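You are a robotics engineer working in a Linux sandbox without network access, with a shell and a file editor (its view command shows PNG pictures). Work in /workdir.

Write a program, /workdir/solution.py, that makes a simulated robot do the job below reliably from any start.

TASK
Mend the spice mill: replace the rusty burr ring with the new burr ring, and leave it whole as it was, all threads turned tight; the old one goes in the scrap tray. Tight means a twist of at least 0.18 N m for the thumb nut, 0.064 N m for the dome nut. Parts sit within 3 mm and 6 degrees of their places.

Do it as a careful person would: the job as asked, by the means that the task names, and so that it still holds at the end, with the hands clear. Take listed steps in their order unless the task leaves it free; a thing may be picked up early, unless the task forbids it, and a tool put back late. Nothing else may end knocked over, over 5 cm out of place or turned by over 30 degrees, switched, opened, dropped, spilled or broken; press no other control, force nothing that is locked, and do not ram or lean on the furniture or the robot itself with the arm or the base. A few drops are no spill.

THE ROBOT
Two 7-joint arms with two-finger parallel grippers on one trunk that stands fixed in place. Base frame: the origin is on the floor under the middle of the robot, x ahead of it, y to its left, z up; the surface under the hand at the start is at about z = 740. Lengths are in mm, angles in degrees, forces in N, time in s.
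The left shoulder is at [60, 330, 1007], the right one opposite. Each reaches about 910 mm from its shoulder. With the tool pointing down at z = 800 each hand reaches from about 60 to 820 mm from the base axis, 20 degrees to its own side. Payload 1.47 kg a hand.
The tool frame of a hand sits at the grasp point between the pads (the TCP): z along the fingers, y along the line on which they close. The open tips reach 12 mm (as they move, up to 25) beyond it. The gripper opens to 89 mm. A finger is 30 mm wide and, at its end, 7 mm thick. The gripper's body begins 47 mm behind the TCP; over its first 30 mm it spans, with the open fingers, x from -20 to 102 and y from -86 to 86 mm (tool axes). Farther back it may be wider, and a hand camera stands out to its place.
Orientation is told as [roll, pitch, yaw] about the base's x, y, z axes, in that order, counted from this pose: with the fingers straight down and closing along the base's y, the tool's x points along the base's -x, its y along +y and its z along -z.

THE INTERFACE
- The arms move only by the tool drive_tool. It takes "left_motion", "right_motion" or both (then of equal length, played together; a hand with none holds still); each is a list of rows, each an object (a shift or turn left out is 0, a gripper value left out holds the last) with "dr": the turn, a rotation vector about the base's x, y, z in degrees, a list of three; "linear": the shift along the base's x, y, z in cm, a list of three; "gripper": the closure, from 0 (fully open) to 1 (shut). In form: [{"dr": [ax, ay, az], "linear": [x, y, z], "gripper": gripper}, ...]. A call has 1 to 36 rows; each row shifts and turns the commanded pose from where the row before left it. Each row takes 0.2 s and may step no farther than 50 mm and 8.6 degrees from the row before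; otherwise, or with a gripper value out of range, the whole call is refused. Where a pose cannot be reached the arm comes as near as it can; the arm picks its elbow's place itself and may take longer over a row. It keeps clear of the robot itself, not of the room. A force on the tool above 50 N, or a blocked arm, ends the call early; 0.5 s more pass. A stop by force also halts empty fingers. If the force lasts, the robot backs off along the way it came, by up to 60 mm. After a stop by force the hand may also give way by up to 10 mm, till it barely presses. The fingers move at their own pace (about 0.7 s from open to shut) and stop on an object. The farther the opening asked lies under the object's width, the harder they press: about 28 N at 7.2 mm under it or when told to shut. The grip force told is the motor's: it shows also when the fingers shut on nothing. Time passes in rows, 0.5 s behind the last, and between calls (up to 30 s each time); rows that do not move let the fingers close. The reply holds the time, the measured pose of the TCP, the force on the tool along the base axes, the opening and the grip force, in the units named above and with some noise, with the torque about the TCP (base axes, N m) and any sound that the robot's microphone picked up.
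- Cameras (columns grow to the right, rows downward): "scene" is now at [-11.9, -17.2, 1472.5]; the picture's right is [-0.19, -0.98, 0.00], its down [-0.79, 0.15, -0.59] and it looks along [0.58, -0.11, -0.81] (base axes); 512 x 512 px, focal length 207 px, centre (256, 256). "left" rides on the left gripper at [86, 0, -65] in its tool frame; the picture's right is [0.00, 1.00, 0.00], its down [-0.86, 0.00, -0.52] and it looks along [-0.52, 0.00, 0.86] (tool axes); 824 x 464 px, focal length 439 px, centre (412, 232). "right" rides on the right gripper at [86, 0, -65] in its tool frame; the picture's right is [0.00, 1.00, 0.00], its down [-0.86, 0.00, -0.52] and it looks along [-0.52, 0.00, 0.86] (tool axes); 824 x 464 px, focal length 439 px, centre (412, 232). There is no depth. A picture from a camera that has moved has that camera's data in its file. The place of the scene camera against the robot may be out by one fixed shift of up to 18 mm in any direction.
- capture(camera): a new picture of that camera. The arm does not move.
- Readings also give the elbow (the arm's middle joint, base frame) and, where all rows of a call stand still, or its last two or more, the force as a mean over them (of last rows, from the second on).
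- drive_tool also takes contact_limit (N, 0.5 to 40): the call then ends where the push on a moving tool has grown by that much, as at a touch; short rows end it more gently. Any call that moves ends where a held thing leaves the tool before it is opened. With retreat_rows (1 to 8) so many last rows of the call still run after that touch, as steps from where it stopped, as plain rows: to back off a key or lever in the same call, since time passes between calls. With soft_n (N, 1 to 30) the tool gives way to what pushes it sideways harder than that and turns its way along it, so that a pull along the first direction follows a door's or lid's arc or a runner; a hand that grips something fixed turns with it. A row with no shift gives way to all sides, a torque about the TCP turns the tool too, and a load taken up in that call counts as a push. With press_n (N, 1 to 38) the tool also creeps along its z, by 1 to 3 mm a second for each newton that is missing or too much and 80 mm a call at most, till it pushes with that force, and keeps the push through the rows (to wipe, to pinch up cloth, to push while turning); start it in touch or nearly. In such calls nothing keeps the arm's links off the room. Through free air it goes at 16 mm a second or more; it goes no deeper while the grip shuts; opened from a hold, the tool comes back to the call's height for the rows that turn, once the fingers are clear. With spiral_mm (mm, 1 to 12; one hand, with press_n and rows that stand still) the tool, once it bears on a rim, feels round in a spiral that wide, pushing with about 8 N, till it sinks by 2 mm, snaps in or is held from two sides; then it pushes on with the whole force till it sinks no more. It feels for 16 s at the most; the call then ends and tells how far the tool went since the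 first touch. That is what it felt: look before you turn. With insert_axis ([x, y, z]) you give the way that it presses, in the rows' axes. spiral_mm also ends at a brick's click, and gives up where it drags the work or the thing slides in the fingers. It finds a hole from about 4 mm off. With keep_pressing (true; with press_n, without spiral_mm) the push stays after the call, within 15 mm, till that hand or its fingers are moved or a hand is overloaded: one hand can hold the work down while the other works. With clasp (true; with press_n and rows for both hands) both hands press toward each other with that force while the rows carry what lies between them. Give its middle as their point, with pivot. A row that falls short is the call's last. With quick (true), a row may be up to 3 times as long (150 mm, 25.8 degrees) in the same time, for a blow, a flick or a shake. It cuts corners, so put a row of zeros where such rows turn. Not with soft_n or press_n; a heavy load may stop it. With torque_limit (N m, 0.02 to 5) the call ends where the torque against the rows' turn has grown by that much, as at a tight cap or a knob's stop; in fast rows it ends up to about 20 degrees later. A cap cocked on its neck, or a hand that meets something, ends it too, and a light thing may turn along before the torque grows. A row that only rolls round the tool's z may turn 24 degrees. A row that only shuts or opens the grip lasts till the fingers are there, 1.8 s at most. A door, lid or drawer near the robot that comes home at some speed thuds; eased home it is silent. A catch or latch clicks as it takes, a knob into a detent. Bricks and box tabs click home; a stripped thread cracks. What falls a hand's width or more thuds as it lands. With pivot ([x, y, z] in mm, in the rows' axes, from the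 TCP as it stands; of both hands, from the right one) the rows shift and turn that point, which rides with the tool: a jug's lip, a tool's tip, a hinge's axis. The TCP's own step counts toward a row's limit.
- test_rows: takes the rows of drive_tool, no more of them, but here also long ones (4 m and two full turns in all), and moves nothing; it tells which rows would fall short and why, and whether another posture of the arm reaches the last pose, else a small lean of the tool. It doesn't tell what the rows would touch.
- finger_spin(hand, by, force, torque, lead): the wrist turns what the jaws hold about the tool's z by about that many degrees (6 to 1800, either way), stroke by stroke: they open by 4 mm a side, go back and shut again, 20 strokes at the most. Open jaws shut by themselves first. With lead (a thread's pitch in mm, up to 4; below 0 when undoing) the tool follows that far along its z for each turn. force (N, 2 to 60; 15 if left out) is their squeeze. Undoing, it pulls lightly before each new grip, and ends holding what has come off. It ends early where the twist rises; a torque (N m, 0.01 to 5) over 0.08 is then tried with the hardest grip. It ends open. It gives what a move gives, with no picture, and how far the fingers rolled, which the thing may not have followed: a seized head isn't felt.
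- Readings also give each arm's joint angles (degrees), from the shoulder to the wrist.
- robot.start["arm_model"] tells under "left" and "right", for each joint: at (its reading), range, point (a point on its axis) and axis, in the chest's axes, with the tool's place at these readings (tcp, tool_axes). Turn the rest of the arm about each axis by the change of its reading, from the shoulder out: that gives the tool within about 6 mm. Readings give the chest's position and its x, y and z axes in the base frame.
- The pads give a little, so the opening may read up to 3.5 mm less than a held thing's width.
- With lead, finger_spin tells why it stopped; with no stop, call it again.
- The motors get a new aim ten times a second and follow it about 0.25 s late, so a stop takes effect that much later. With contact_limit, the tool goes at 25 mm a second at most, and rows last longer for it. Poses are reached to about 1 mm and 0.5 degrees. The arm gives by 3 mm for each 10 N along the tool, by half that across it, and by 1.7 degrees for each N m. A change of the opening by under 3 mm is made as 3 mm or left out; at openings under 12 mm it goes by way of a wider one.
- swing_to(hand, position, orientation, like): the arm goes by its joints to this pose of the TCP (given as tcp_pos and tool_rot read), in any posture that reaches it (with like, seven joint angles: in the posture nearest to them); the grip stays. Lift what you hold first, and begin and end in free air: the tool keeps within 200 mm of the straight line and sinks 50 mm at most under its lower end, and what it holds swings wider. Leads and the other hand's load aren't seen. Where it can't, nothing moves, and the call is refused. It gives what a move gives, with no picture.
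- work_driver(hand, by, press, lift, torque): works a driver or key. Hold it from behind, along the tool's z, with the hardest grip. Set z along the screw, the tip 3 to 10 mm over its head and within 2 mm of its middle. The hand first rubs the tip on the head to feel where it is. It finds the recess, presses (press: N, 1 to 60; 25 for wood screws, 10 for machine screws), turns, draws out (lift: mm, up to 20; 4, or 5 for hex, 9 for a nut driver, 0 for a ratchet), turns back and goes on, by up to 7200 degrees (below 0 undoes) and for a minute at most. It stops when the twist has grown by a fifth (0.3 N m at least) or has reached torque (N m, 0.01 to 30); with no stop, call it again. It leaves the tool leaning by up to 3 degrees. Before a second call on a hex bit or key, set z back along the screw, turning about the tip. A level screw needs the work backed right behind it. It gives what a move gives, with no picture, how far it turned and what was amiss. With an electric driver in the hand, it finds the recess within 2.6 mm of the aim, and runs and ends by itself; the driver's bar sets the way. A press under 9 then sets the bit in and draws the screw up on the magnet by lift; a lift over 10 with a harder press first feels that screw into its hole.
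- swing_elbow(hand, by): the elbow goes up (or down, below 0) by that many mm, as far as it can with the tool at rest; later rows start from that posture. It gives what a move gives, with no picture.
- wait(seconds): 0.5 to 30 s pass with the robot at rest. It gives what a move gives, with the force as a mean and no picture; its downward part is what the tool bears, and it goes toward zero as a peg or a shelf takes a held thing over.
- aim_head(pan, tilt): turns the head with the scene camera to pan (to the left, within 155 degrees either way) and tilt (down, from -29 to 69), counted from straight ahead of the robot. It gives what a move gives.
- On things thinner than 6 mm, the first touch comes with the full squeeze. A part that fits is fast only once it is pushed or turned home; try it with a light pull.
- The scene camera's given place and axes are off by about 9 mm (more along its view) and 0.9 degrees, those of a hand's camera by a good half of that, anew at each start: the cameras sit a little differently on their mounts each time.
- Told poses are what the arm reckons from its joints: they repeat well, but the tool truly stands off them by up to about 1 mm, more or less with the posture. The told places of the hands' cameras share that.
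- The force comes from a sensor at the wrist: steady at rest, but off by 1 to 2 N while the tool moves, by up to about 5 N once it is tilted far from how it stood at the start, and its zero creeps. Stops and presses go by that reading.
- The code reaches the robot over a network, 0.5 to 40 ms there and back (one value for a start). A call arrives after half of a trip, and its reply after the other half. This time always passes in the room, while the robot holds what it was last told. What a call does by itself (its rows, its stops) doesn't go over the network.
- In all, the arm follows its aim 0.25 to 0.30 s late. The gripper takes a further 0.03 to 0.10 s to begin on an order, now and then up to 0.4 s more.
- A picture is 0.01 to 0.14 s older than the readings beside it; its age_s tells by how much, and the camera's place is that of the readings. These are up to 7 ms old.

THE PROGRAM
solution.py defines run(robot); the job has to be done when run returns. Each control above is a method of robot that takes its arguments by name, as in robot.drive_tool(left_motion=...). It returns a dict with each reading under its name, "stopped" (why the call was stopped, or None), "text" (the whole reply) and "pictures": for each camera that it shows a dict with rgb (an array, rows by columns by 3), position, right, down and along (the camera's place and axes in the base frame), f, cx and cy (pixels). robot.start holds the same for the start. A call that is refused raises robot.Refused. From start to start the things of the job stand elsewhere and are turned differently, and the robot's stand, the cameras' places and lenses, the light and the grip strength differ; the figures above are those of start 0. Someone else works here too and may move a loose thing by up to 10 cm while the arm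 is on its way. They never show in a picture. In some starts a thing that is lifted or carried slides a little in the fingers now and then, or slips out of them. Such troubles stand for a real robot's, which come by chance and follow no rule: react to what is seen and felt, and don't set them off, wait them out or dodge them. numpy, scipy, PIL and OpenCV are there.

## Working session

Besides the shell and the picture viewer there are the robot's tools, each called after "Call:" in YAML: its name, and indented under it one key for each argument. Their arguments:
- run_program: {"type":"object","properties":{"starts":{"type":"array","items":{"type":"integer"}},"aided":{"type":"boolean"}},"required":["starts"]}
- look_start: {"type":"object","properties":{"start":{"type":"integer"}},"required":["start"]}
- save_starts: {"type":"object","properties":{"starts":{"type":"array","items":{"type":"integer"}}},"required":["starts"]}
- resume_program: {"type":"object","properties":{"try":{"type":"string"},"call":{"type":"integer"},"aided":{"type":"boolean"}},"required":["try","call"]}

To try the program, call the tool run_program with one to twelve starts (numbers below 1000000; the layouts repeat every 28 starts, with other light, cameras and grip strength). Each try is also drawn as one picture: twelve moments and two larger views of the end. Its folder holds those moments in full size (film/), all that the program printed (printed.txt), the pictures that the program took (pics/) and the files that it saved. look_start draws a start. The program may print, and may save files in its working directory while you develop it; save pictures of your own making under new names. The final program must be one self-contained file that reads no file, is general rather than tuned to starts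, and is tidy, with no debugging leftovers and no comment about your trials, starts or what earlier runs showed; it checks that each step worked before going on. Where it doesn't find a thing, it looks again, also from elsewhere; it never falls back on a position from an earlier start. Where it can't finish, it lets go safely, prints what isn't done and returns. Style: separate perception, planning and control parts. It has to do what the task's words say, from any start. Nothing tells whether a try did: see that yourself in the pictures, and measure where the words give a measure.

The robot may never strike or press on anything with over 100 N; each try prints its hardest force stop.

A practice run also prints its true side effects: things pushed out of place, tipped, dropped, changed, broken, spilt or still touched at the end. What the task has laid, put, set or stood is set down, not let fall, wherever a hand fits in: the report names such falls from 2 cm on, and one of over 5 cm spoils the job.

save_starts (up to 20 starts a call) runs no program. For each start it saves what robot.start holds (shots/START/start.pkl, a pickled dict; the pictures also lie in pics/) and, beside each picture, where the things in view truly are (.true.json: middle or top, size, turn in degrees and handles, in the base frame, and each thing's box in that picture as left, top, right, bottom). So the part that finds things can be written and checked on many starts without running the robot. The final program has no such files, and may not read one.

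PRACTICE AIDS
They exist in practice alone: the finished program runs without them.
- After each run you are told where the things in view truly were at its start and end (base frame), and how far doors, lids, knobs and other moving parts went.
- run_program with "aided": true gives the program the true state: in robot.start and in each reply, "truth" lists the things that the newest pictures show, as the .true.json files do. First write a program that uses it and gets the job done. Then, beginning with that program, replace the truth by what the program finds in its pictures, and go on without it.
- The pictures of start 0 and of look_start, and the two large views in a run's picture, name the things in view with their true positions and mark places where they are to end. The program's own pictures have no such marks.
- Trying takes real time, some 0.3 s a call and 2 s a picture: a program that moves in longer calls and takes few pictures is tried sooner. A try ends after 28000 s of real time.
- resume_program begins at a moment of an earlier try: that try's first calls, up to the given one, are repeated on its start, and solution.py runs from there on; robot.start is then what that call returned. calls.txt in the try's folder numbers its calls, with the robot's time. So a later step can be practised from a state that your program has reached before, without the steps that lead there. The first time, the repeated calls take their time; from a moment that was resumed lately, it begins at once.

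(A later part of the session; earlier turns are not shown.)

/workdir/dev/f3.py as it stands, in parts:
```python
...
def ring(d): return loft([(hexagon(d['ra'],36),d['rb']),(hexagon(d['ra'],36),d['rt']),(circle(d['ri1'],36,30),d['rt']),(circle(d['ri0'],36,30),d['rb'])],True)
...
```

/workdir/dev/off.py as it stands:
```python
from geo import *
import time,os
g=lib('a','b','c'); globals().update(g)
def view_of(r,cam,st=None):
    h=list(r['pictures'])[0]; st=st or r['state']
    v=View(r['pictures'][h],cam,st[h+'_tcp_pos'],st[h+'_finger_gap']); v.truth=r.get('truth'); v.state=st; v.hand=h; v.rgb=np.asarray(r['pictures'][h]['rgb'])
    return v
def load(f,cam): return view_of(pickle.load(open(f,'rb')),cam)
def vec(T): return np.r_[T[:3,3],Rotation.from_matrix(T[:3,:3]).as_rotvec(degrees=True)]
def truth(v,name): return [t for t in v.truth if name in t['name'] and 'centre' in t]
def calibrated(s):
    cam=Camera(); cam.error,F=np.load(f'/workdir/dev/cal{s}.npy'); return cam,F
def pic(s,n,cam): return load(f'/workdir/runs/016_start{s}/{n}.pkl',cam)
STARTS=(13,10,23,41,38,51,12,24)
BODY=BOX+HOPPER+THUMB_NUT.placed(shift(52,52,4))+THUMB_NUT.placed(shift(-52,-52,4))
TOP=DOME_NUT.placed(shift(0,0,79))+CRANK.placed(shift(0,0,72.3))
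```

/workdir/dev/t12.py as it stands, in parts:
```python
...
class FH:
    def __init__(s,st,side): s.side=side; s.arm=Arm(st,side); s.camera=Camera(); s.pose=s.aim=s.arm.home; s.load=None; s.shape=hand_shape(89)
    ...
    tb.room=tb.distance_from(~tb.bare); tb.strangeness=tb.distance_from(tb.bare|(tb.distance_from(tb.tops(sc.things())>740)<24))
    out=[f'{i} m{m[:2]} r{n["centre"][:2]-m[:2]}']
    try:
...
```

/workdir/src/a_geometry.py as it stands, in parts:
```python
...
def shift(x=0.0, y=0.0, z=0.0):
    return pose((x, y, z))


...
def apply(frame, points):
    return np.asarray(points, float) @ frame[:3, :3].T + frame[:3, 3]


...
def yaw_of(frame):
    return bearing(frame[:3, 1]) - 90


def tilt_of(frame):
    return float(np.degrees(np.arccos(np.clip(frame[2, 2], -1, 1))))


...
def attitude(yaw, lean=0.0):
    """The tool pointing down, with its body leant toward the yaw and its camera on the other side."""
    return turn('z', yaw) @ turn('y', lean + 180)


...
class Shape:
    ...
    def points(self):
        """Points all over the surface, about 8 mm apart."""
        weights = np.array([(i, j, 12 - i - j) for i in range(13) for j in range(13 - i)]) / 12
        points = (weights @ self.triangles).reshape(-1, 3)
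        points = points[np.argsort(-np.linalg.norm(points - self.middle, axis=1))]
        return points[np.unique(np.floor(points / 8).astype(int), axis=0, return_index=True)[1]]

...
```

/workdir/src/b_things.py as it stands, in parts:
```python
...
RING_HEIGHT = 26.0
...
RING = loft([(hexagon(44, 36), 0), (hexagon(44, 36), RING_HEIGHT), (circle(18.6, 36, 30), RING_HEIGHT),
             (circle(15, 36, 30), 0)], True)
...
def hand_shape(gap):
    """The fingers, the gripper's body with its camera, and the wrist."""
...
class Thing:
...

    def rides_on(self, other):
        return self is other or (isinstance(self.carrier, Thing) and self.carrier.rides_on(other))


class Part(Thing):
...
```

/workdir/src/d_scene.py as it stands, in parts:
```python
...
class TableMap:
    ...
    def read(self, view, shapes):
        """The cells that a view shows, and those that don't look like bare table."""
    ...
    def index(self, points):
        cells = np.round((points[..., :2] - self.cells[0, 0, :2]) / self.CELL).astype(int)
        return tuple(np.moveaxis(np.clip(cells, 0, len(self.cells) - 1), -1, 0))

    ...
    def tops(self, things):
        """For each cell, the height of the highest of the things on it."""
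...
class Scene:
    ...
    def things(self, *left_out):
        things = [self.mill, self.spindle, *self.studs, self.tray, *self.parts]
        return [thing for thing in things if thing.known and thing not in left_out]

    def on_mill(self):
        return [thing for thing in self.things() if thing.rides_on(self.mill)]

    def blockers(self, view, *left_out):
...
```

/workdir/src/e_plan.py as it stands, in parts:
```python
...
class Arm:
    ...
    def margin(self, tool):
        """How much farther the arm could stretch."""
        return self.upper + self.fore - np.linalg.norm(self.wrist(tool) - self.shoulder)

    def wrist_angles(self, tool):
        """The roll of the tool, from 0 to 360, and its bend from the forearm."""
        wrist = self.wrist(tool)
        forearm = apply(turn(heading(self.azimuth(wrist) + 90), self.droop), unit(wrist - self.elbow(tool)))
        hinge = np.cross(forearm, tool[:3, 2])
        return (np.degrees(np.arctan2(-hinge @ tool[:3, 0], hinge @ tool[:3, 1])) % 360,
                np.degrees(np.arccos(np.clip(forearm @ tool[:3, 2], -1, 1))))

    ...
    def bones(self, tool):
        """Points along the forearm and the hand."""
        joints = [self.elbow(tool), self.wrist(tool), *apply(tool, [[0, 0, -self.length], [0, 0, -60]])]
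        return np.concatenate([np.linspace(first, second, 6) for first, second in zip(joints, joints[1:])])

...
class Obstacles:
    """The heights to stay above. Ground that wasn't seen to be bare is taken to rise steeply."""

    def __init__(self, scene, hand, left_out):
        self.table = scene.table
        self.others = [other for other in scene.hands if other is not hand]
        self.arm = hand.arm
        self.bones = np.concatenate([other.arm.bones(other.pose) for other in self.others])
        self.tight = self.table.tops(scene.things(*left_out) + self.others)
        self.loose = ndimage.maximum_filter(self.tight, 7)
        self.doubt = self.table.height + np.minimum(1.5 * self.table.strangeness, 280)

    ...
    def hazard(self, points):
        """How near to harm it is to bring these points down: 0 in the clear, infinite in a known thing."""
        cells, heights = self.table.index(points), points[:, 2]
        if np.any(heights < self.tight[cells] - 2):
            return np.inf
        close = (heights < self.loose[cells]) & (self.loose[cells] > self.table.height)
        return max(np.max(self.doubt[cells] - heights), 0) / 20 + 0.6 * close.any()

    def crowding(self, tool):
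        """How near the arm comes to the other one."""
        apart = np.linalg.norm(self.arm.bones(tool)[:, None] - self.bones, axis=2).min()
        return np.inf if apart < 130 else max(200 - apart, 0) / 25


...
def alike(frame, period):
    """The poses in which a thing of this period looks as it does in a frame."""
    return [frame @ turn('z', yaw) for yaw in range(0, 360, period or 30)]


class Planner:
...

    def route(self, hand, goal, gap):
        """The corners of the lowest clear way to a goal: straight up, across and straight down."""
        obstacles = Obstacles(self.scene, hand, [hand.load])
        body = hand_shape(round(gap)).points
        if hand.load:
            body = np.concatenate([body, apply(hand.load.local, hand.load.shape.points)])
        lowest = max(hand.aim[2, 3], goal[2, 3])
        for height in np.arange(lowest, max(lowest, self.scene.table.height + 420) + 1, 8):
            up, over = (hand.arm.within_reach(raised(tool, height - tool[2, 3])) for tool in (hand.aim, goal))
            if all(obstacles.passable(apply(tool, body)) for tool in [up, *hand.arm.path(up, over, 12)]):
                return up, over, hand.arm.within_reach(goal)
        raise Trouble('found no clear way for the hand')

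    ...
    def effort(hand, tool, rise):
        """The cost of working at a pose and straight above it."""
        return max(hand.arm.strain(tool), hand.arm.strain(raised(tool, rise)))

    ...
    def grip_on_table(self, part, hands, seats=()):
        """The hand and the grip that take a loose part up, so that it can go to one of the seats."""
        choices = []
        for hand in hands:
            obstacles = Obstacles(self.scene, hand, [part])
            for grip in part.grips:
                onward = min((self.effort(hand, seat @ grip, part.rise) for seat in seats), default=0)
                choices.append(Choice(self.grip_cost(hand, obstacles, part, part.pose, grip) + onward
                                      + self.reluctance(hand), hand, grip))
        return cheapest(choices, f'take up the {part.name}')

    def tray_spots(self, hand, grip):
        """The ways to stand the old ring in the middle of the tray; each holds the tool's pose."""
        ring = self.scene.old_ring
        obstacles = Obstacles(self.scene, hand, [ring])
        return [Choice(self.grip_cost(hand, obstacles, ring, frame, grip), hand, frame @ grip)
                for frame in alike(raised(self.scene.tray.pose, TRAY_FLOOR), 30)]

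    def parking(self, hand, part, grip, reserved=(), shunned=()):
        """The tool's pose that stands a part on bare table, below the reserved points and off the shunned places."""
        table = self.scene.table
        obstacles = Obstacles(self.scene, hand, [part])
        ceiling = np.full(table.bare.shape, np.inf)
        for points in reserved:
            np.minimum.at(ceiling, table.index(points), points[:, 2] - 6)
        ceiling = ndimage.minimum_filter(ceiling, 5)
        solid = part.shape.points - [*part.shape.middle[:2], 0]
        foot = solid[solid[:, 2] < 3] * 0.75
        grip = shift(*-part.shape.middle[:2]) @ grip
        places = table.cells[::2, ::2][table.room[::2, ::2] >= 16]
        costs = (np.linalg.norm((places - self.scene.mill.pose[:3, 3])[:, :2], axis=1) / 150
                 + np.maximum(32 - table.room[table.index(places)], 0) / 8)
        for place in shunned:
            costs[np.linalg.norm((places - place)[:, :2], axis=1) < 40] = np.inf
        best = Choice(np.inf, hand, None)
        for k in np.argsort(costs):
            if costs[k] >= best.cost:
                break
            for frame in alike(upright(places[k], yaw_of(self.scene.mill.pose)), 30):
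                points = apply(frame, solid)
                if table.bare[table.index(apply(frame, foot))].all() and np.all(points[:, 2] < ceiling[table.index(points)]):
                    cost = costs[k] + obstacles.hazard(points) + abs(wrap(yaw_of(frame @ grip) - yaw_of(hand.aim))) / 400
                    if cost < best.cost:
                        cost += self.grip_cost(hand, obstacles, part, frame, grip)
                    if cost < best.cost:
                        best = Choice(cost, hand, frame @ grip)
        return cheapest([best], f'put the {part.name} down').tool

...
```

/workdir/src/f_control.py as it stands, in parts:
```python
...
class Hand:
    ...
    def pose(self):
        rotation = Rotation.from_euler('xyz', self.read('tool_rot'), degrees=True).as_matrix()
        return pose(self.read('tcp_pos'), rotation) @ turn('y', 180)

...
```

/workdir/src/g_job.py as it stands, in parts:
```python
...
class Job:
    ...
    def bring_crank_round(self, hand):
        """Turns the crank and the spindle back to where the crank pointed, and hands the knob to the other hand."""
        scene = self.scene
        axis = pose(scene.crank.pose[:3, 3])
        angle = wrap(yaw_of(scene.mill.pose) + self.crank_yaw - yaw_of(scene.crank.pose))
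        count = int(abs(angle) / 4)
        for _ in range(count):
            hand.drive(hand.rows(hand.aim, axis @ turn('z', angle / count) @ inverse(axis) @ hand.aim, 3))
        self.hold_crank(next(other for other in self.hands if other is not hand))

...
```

```bash
cd /workdir/dev; python - <<'EOF'
import json,glob,numpy as np
for i in range(28):
    T={}
    for f in glob.glob(f'/workdir/shots/{i}/pics/*.true.json'):
        tj=json.load(open(f)); tj=tj['things'] if isinstance(tj,dict) else tj
        for t in tj:
            if 'centre' in t: T[t['name']]=t
    m=np.array(T['hopper']['centre'][:2]); r=lambda k:(np.array(T[k]['centre'][:2])-m).astype(int).tolist() if k in T else None
    print(i,m.astype(int).tolist(),'ring',r('new burr ring'),'tray',r('scrap tray'),int(T['scrap tray']['yaw']),'leaf',r('mill leaflet'),[k for k in T if k not in('hopper','new burr ring','scrap tray','mill leaflet','spice drawer','burr spindle','crank handle','thumb nut','dome nut','rusty burr ring','spice mill box','treat beaker')][:3])
EOF
```

```text
0 [555, -30] ring [173, -19] tray [-186, -109] 180 leaf [20, -278] []
1 [555, 20] ring [262, 15] tray [-171, -13] 175 leaf [20, -279] []
2 [555, 170] ring [26, -134] tray [-180, -69] -180 leaf [20, -279] []
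3 [605, 20] ring [133, 49] tray [-191, -12] -167 leaf None []
4 [655, -30] ring [157, -42] tray [-195, -58] 176 leaf None []
5 [605, 170] ring [-143, -14] tray [-195, -115] 176 leaf [20, -278] []
6 [605, 20] ring [216, 54] tray [-188, -79] -169 leaf None []
7 [605, -30] ring [222, -39] tray [-164, -41] 176 leaf None []
8 [655, 170] ring [170, -90] tray [-197, -42] -176 leaf [-40, -281] []
9 [555, 20] ring [127, -101] tray [-176, -40] -153 leaf [20, -279] []
10 [605, 170] ring [163, -42] tray [-193, -90] -162 leaf [20, -279] []
11 [655, -30] ring [138, 123] tray [-178, -92] -154 leaf [20, -278] []
12 [605, 120] ring [156, 30] tray [-167, -34] -169 leaf [20, -278] []
13 [555, 20] ring [191, -68] tray [-169, -101] 180 leaf [20, -278] []
14 [605, 20] ring [158, 11] tray [-182, -71] 160 leaf [20, -278] []
15 [505, 170] ring [212, 64] tray [-187, -37] 168 leaf [20, -278] []
16 [705, 170] ring [155, 25] tray [-189, -96] -169 leaf [20, -278] []
17 [605, 120] ring [4, 152] tray [-167, -76] -89 leaf [53, -266] []
18 [655, 120] ring [-147, -22] tray [-180, -120] -180 leaf [20, -279] []
19 [655, -30] ring [-207, -2] tray [-194, -106] 176 leaf [20, -279] []
20 [555, 20] ring [138, -111] tray [-167, -32] -170 leaf [37, -281] []
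21 [555, 120] ring [127, -128] tray [-193, -68] 171 leaf [20, -278] []
22 [505, 70] ring [168, -99] tray [-176, -34] 171 leaf [62, -260] []
23 [605, 120] ring [150, 2] tray [-177, -31] 176 leaf [20, -279] []
24 [555, 120] ring [237, -19] tray [-164, -26] 179 leaf [20, -278] []
25 [555, 170] ring [155, 70] tray [-179, -75] -161 leaf [20, -278] []
26 [655, 70] ring [-6, -125] tray [-179, -60] 150 leaf [20, -278] []
27 [555, 20] ring [223, 9] tray [-180, -58] -180 leaf [20, -278] []
```

```bash
cd /workdir; python - <<'EOF'
p='src/a_geometry.py'; s=open(p).read()
s=s.replace("np.floor(points / 8).astype(int)","np.floor(points / [8, 8, 4]).astype(int)").replace('"""Points all over the surface, about 8 mm apart."""','"""Points all over the surface, at most about 8 mm apart."""')
open(p,'w').write(s)
p='src/e_plan.py'; s=open(p).read()
s=s.replace('''    def __init__(self, scene, hand, left_out):
        self.table = scene.table
        self.others = [other for other in scene.hands if other is not hand]
        self.arm = hand.arm
        self.bones = np.concatenate([other.arm.bones(other.pose) for other in self.others])
        self.tight = self.table.tops(scene.things(*left_out) + self.others)
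''','''    def __init__(self, table, things, arm, other_hand=None):
        self.table, self.arm = table, arm
        self.bones = other_hand and other_hand.arm.bones(other_hand.pose)
        self.tight = table.tops(things + [other_hand] if other_hand else things)
''')
s=s.replace('''        apart = np.linalg.norm(self.arm''','''        if self.bones is None:
            return 0.0
        apart = np.linalg.norm(self.arm''')
s=s.replace("self.tight[cells] - 2)","self.tight[cells] - 1.5)")
s=s.replace('''    def route(self, hand, goal, gap):''','''    def obstacles_now(self, hand):
        scene = self.scene
        return Obstacles(scene.table, scene.things(hand.load), hand.arm, scene.other_hand(hand))

    def obstacles_for(self, hand, part):
        """What is in the way when a part is on the table: the other hand for the dome nut, a bare mill for a ring."""
        scene = self.scene
        gone = [other for other in scene.parts if other.carrier and part.shape is RING]
        return Obstacles(scene.table, scene.things(part, *gone), hand.arm,
                         scene.other_hand(hand) if part is scene.dome_nut else None)

    def route(self, hand, goal, gap):''')
s=s.replace("Obstacles(self.scene, hand, [hand.load])","self.obstacles_now(hand)").replace("Obstacles(self.scene, hand, [part])","self.obstacles_for(hand, part)").replace("Obstacles(self.scene, hand, [ring])","self.obstacles_for(hand, ring)")
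s=s.replace("< 3] * 0.75","< 3] * 0.55")
open(p,'w').write(s)
p='src/d_scene.py'; s=open(p).read()
s=s.replace('''    def on_mill(self):
        return [thing for thing in self.things() if thing.rides_on(self.mill)]
''','''    def other_hand(self, hand):
        return self.hands[1 - self.hands.index(hand)]
''')
open(p,'w').write(s)
p='src/b_things.py'; s=open(p).read()
s=s.replace('''
    def rides_on(self, other):
        return self is other or (isinstance(self.carrier, Thing) and self.carrier.rides_on(other))
''','')
open(p,'w').write(s)
p='src/g_job.py'; s=open(p).read()
s=s.replace("next(other for other in self.hands if other is not hand)","scene.other_hand(hand)")
open(p,'w').write(s)
EOF
cd dev; sed -i "s/foot=T\['mill leaflet'\].*/foot=-182/" t12.py; (timeout 560 python t12.py $(seq 0 13) > /tmp/a.txt 2>&1; cp v.png v2.png) & (sleep 20; cd /workdir/dev; timeout 540 python t12.py $(seq 14 27) > /tmp/b.txt 2>&1); wait; cat /tmp/a.txt /tmp/b.txt | sed 's/\[ */[/g; s/\.\([] ]\)/\1/g; s/ \]/]/g; s/  */ /g; s/ c0.0//g' | cut -c1-230
```

```text
Traceback (most recent call last):
 File "/workdir/dev/t12.py", line 36, in <module>
 P=goal@part.local; c=pl.grip_cost(hand,Obstacles(sc,hand,[part]),part,P,inverse(part.local))
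 ~~~~~~~~~^^^^^^^^^^^^^^^^
 File "/workdir/src/e_plan.py", line 104, in __init__
 self.tight = table.tops(things + [other_hand] if other_hand else things)
 ^^^^^^^^^^
AttributeError: 'Scene' object has no attribute 'tops'
14 m[605 20] r[158 11]|Wl hold0.0|TROUBLE found no way to take up the new burr ring|0s
Traceback (most recent call last):
 File "/workdir/dev/t12.py", line 36, in <module>
 P=goal@part.local; c=pl.grip_cost(hand,Obstacles(sc,hand,[part]),part,P,inverse(part.local))
 ~~~~~~~~~^^^^^^^^^^^^^^^^
 File "/workdir/src/e_plan.py", line 104, in __init__
 self.tight = table.tops(things + [other_hand] if other_hand else things)
 ^^^^^^^^^^
AttributeError: 'Scene' object has no attribute 'tops'
```

```bash
cd /workdir/dev; sed -i "s/Obstacles(sc,hand,\[part\])/pl.obstacles_for(hand,part)/" t12.py; cat > t13.py <<'EOF'
exec(open('t12.py').read().split("    out=[f'{i} m")[0]+"""
    ring=sc.new_ring
    for hand in hs:
        ob=pl.obstacles_for(hand,ring)
        for grip in ring.grips:
            tool=ring.pose@grip; pts=apply(tool,hand_shape(58).points); pen=ob.tight[tb.index(pts)]-pts[:,2]; k=pen.argmax()
            print(hand.side,'%.0f'%yaw_of(tool),'tilt %.0f'%(180-tilt_of(tool)),'margin %.0f'%hand.arm.margin(tool),np.array(hand.arm.wrist_angles(tool)),'strain %.1f haz %.1f'%(pl.effort(hand,tool,22),ob.hazard(pts)),'pen %.0f'%pen[k],hand_shape(58).points[k],'onward %.1f'%min(pl.effort(hand,s@grip,112) for s in alike(ring.seat,60)))
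""")
EOF
python t13.py 14
```

```text
left -58 tilt 40 margin -192 [330.2  112.98] strain inf haz 0.0 pen -17 [-15.5 -37.   21.3] onward 0.0
left 2 tilt 40 margin -207 [ 21.6  115.48] strain inf haz 0.0 pen -17 [-15.5 -37.   21.3] onward 0.0
left 62 tilt 40 margin -72 [67.44 89.68] strain inf haz 0.0 pen -17 [-15.5 -37.   21.3] onward 0.0
left -238 tilt 40 margin 76 [84.3  28.16] strain 0.3 haz inf pen 17 [-15.5   77.49 -42.25] onward 0.0
left -178 tilt 40 margin 89 [275.18  19.44] strain 0.6 haz inf pen 24 [ -45.     7.5 -175. ] onward 0.0
left -118 tilt 40 margin -43 [285.51  83.25] strain inf haz inf pen 21 [-15.5  -77.49 -36.7 ] onward 0.0
left -58 tilt 48 margin -222 [329.93 119.09] strain inf haz 0.0 pen -16 [-15.5 -37.   21.3] onward 0.1
left 2 tilt 48 margin -238 [ 21.93 121.94] strain inf haz 0.0 pen -16 [-15.5 -37.   21.3] onward 0.1
left 62 tilt 48 margin -82 [64.98 92.96] strain inf haz 0.0 pen -16 [-15.5 -37.   21.3] onward 0.1
left -238 tilt 48 margin 90 [60.81 29.98] strain 0.2 haz inf pen 27 [-15.5   77.49 -36.7 ] onward 0.1
left -178 tilt 48 margin 103 [308.89  22.67] strain 0.6 haz inf pen 64 [ -45.     7.5 -150. ] onward 0.1
left -118 tilt 48 margin -49 [288.96  85.75] strain inf haz inf pen 27 [-15.5  -77.49 -36.7 ] onward 0.1
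right -58 tilt 40 margin -98 [292.15  89.37] strain inf haz 0.0 pen -17 [-15.5 -37.   21.3] onward 0.0
right 2 tilt 40 margin -233 [338.16 115.37] strain inf haz 0.0 pen -17 [-15.5 -37.   21.3] onward 0.0
right 62 tilt 40 margin -219 [ 29.88 112.91] strain inf haz 0.0 pen -17 [-15.5 -37.   21.3] onward 0.0
right -238 tilt 40 margin -70 [74.74 83.1 ] strain inf haz inf pen 17 [-15.5   77.49 -42.25] onward 0.0
right -178 tilt 40 margin 63 [97.4  21.32] strain 0.5 haz inf pen 24 [ -45.     7.5 -175. ] onward 0.0
right -118 tilt 40 margin 51 [266.43  30.39] strain 0.2 haz inf pen 21 [-15.5  -77.49 -36.7 ] onward 0.0
right -58 tilt 48 margin -107 [294.57  92.6 ] strain inf haz 0.0 pen -16 [-15.5 -37.   21.3] onward 0.0
right 2 tilt 48 margin -264 [337.79 121.86] strain inf haz 0.0 pen -16 [-15.5 -37.   21.3] onward 0.0
right 62 tilt 48 margin -248 [ 30.19 119.05] strain inf haz 0.0 pen -16 [-15.5 -37.   21.3] onward 0.0
right -238 tilt 48 margin -75 [71.35 85.55] strain inf haz inf pen 27 [-15.5   77.49 -36.7 ] onward 0.0
right -178 tilt 48 margin 77 [62.74 21.79] strain 0.5 haz inf pen 64 [ -45.     7.5 -150. ] onward 0.0
right -118 tilt 48 margin 64 [289.88  30.15] strain 0.2 haz inf pen 27 [-15.5  -77.49 -36.7 ] onward 0.0
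```

```bash
cd /workdir/dev; cat > t13.py <<'EOF'
exec(open('t12.py').read().split("    out=[f'{i} m")[0]+"""
    ring=sc.new_ring; o=[]
    for lean,off in ((40,6),(48,6),(-22,6),(-30,4),(0,0),(15,0),(28,4)):
        ring.grips=[shift(z=RING_HEIGHT) @ attitude(yaw, lean) @ shift(off, 0, -17) for yaw in range(30,390,60)]
        hs[1].camera.calibrated=True
        try: c=pl.grip_on_table(ring,hs,alike(ring.seat,60) if lean not in(0,15,28) else ()); o.append('%d:%s%.1f'%(lean,c.hand.side[0],c.cost))
        except Trouble: o.append('%d:----'%lean)
    print(i,m[:2],n['centre'][:2]-m[:2],*o)
""")
EOF
python t13.py
```

```text
0 [555. -30.] [173. -19.] 40:r0.8 48:r0.9 -22:r0.0 -30:r0.1 0:r5.9 15:r0.0 28:l0.0
1 [555.  20.] [262.  15.] 40:l0.4 48:l0.3 -22:l5.5 -30:l0.7 0:---- 15:---- 28:l0.9
2 [555. 170.] [  26. -134.] 40:l0.3 48:l2.4 -22:l2.4 -30:l2.6 0:l0.0 15:r0.0 28:r0.0
3 [605.  20.] [133.  49.] 40:---- 48:---- -22:---- -30:---- 0:l6.0 15:l0.0 28:----
4 [655. -30.] [157. -42.] 40:---- 48:---- -22:r1.7 -30:---- 0:---- 15:---- 28:r0.6
5 [605. 170.] [-143.  -14.] 40:r0.1 48:r0.4 -22:r0.4 -30:r0.0 0:r0.6 15:r0.0 28:r0.0
6 [605.  20.] [216.  54.] 40:l0.2 48:l0.6 -22:l1.4 -30:l0.5 0:---- 15:---- 28:l0.6
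7 [605. -30.] [222. -39.] 40:r0.6 48:r0.2 -22:r2.6 -30:r1.5 0:---- 15:---- 28:r0.7
8 [655. 170.] [170. -90.] 40:l0.2 48:l0.8 -22:l7.0 -30:l0.7 0:---- 15:---- 28:l0.6
9 [555.  20.] [ 127. -101.] 40:r0.3 48:r4.1 -22:r1.8 -30:r2.6 0:r0.0 15:l0.0 28:r0.0
10 [605. 170.] [163. -42.] 40:---- 48:---- -22:l8.0 -30:l9.0 0:---- 15:l0.0 28:l0.1
11 [655. -30.] [138. 123.] 40:l1.6 48:l3.3 -22:l3.3 -30:l4.2 0:---- 15:l1.3 28:l0.8
12 [605. 120.] [156.  30.] 40:l0.6 48:l1.1 -22:l0.7 -30:l0.6 0:l5.0 15:l0.0 28:l0.6
13 [555.  20.] [191. -68.] 40:r0.0 48:r0.2 -22:r0.1 -30:r0.2 0:---- 15:r0.0 28:r0.0
14 [605.  20.] [158.  11.] 40:---- 48:---- -22:l0.7 -30:---- 0:---- 15:l0.6 28:l0.6
15 [505. 170.] [212.  64.] 40:l0.2 48:l0.5 -22:l0.0 -30:l0.0 0:l0.0 15:l0.0 28:l0.0
16 [705. 170.] [155.  25.] 40:---- 48:---- -22:---- -30:---- 0:---- 15:---- 28:l1.3
17 [605. 120.] [  4. 152.] 40:l2.1 48:l5.4 -22:l3.0 -30:l3.9 0:l0.0 15:l0.0 28:l0.0
18 [655. 120.] [-147.  -22.] 40:r0.1 48:r0.2 -22:l0.6 -30:r0.3 0:l0.6 15:r0.0 28:r0.0
19 [655. -30.] [-207.   -2.] 40:l0.3 48:l0.5 -22:l0.0 -30:l0.0 0:l0.0 15:l0.0 28:l0.0
20 [555.  20.] [ 138. -111.] 40:l0.8 48:r3.0 -22:l0.6 -30:l0.7 0:r0.0 15:r0.0 28:r0.0
21 [555. 120.] [ 127. -128.] 40:l0.1 48:l2.7 -22:l0.6 -30:l0.6 0:r0.5 15:l0.0 28:l0.0
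22 [505.  70.] [168. -99.] 40:r0.0 48:l1.1 -22:l0.0 -30:l0.2 0:r0.0 15:l0.0 28:r0.0
23 [605. 120.] [150.   2.] 40:---- 48:---- -22:---- -30:---- 0:l6.0 15:l0.0 28:l0.3
24 [555. 120.] [237. -19.] 40:l0.1 48:l0.3 -22:l0.8 -30:l0.4 0:---- 15:l0.5 28:l0.5
25 [555. 170.] [155.  70.] 40:l0.1 48:l3.8 -22:l0.6 -30:l0.6 0:l0.0 15:l0.0 28:l0.0
26 [655.  70.] [  -6. -125.] 40:l0.2 48:l2.5 -22:l2.6 -30:l2.8 0:r0.0 15:r0.0 28:r0.0
27 [555.  20.] [223.   9.] 40:l0.3 48:r0.3 -22:l0.5 -30:l0.2 0:---- 15:l3.0 28:l0.1
```

```bash
cd /workdir && ls -la . src dev && wc -l src/*.py && cat build.sh
```

```text
.:
total 132
drwxr-xr-x  9 agent agent  4096 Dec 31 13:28 .
drwxr-xr-x 22 root  root   4096 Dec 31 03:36 ..
drwxr-xr-x  2 agent agent  4096 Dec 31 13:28 __pycache__
-rwxr-xr-x  1 agent agent   303 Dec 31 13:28 build.sh
drwxr-xr-x  2 agent agent  4096 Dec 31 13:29 dev
drwxr-xr-x  2 agent agent  4096 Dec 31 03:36 pics
drwxr-xr-x 30 agent agent  4096 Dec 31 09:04 runs
drwxr-xr-x 30 agent agent  4096 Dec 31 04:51 shots
-rw-r--r--  1 agent agent 91868 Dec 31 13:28 solution.py
drwxr-xr-x  2 agent agent  4096 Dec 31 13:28 src
drwxr-xr-x  3 agent agent  4096 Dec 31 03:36 start0

dev:
total 27612
drwxr-xr-x 2 agent agent    4096 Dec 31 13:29 .
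drwxr-xr-x 9 agent agent    4096 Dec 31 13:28 ..
-rw-r--r-- 1 agent agent    3012 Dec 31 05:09 base.py
-rw-r--r-- 1 agent agent     384 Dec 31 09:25 cal10.npy
-rw-r--r-- 1 agent agent     384 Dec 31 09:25 cal12.npy
-rw-r--r-- 1 agent agent     384 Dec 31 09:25 cal13.npy
-rw-r--r-- 1 agent agent     384 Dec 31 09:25 cal23.npy
-rw-r--r-- 1 agent agent     384 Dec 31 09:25 cal24.npy
-rw-r--r-- 1 agent agent     384 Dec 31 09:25 cal38.npy
-rw-r--r-- 1 agent agent     384 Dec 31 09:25 cal41.npy
-rw-r--r-- 1 agent agent     384 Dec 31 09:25 cal51.npy
-rw-r--r-- 1 agent agent     288 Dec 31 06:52 cams0.pkl
-rw-r--r-- 1 agent agent    1150 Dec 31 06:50 d.pkl
-rw-r--r-- 1 agent agent    1150 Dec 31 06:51 d2.pkl
-rw-r--r-- 1 agent agent    2992 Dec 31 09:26 d2.py
-rw-r--r-- 1 agent agent    1709 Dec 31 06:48 dimfit.py
-rw-r--r-- 1 agent agent    4815 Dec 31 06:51 dims.py
-rw-r--r-- 1 agent agent     589 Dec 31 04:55 e1.py
-rw-r--r-- 1 agent agent    1408 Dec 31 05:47 e10.py
-rw-r--r-- 1 agent agent    1425 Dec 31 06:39 e11.py
-rw-r--r-- 1 agent agent    1562 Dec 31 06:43 e12.py
-rw-r--r-- 1 agent agent     658 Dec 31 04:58 e2.py
-rw-r--r-- 1 agent agent     757 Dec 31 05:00 e3.py
-rw-r--r-- 1 agent agent     903 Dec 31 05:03 e4.py
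-rw-r--r-- 1 agent agent    1135 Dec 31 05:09 e5.py
-rw-r--r-- 1 agent agent     553 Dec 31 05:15 e6.py
-rw-r--r-- 1 agent agent    1445 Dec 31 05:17 e7.py
-rw-r--r-- 1 agent agent    1063 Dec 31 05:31 e8.py
-rw-r--r-- 1 agent agent    1657 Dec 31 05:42 e9.py
-rw-r--r-- 1 agent agent    1040 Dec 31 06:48 f1.py
-rw-r--r-- 1 agent agent    1000 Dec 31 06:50 f2.py
-rw-r--r-- 1 agent agent    1949 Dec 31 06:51 f3.py
-rw-r--r-- 1 agent agent    1877 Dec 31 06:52 f4.py
-rw-r--r-- 1 agent agent    1240 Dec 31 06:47 geo.py
-rw-r--r-- 1 agent agent     500 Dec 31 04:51 lay.py
-rw-r--r-- 1 agent agent     749 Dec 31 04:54 lay2.py
-rw-r--r-- 1 agent agent     561 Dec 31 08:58 lg.py
-rw-r--r-- 1 agent agent 3963758 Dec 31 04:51 m0.png
-rw-r--r-- 1 agent agent 3807533 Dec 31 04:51 m12.png
-rw-r--r-- 1 agent agent 3736909 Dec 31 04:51 m16.png
-rw-r--r-- 1 agent agent 3966600 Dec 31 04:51 m20.png
-rw-r--r-- 1 agent agent 3931342 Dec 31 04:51 m24.png
-rw-r--r-- 1 agent agent 3956859 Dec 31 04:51 m4.png
-rw-r--r-- 1 agent agent 3908785 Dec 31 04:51 m8.png
-rw-r--r-- 1 agent agent   10594 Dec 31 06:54 mech.py
-rw-r--r-- 1 agent agent     544 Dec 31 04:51 mont.py
-rw-r--r-- 1 agent agent     915 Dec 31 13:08 off.py
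-rw-r--r-- 1 agent agent    5025 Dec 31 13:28 probe.py
-rw-r--r-- 1 agent agent     681 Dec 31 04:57 show.py
-rw-r--r-- 1 agent agent     431 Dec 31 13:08 t1.py
-rw-r--r-- 1 agent agent     832 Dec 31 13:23 t10.py
-rw-r--r-- 1 agent agent     727 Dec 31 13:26 t11.py
-rw-r--r-- 1 agent agent    3385 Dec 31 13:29 t12.py
-rw-r--r-- 1 agent agent     553 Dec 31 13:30 t13.py
-rw-r--r-- 1 agent agent     915 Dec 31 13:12 t2.py
-rw-r--r-- 1 agent agent     497 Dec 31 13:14 t3.py
-rw-r--r-- 1 agent agent    1315 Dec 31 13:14 t4.py
-rw-r--r-- 1 agent agent    1344 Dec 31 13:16 t5.py
-rw-r--r-- 1 agent agent     657 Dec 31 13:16 t6.py
-rw-r--r-- 1 agent agent     741 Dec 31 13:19 t7.py
-rw-r--r-- 1 agent agent    3007 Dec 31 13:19 t8.py
-rw-r--r-- 1 agent agent    1505 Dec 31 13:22 t9.py
-rw-r--r-- 1 agent agent  371729 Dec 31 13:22 v.png
-rw-r--r-- 1 agent agent  371729 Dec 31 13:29 v2.png

src:
total 104
drwxr-xr-x 2 agent agent  4096 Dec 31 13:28 .
drwxr-xr-x 9 agent agent  4096 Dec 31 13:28 ..
-rw-r--r-- 1 agent agent  6555 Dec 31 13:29 a_geometry.py
-rw-r--r-- 1 agent agent  6700 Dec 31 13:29 b_things.py
-rw-r--r-- 1 agent agent 15788 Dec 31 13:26 c_vision.py
-rw-r--r-- 1 agent agent 11104 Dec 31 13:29 d_scene.py
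-rw-r--r-- 1 agent agent 16391 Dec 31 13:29 e_plan.py
-rw-r--r-- 1 agent agent 12256 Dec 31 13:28 f_control.py
-rw-r--r-- 1 agent agent 18395 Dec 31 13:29 g_job.py
  181 src/a_geometry.py
  164 src/b_things.py
  326 src/c_vision.py
  218 src/d_scene.py
  310 src/e_plan.py
  303 src/f_control.py
  429 src/g_job.py
 1931 total
#!/bin/bash
# build.sh [final | probe | replay FOLDER CALLS]
cd /workdir; cat src/*.py > solution.py
if [ "$1" = replay ]; then echo "_REPLAY=('/workdir/runs/$2',$3)" >> solution.py; fi
if [ "$1" != final ]; then cat dev/probe.py >> solution.py; fi
python -m py_compile solution.py && wc -l solution.py
```

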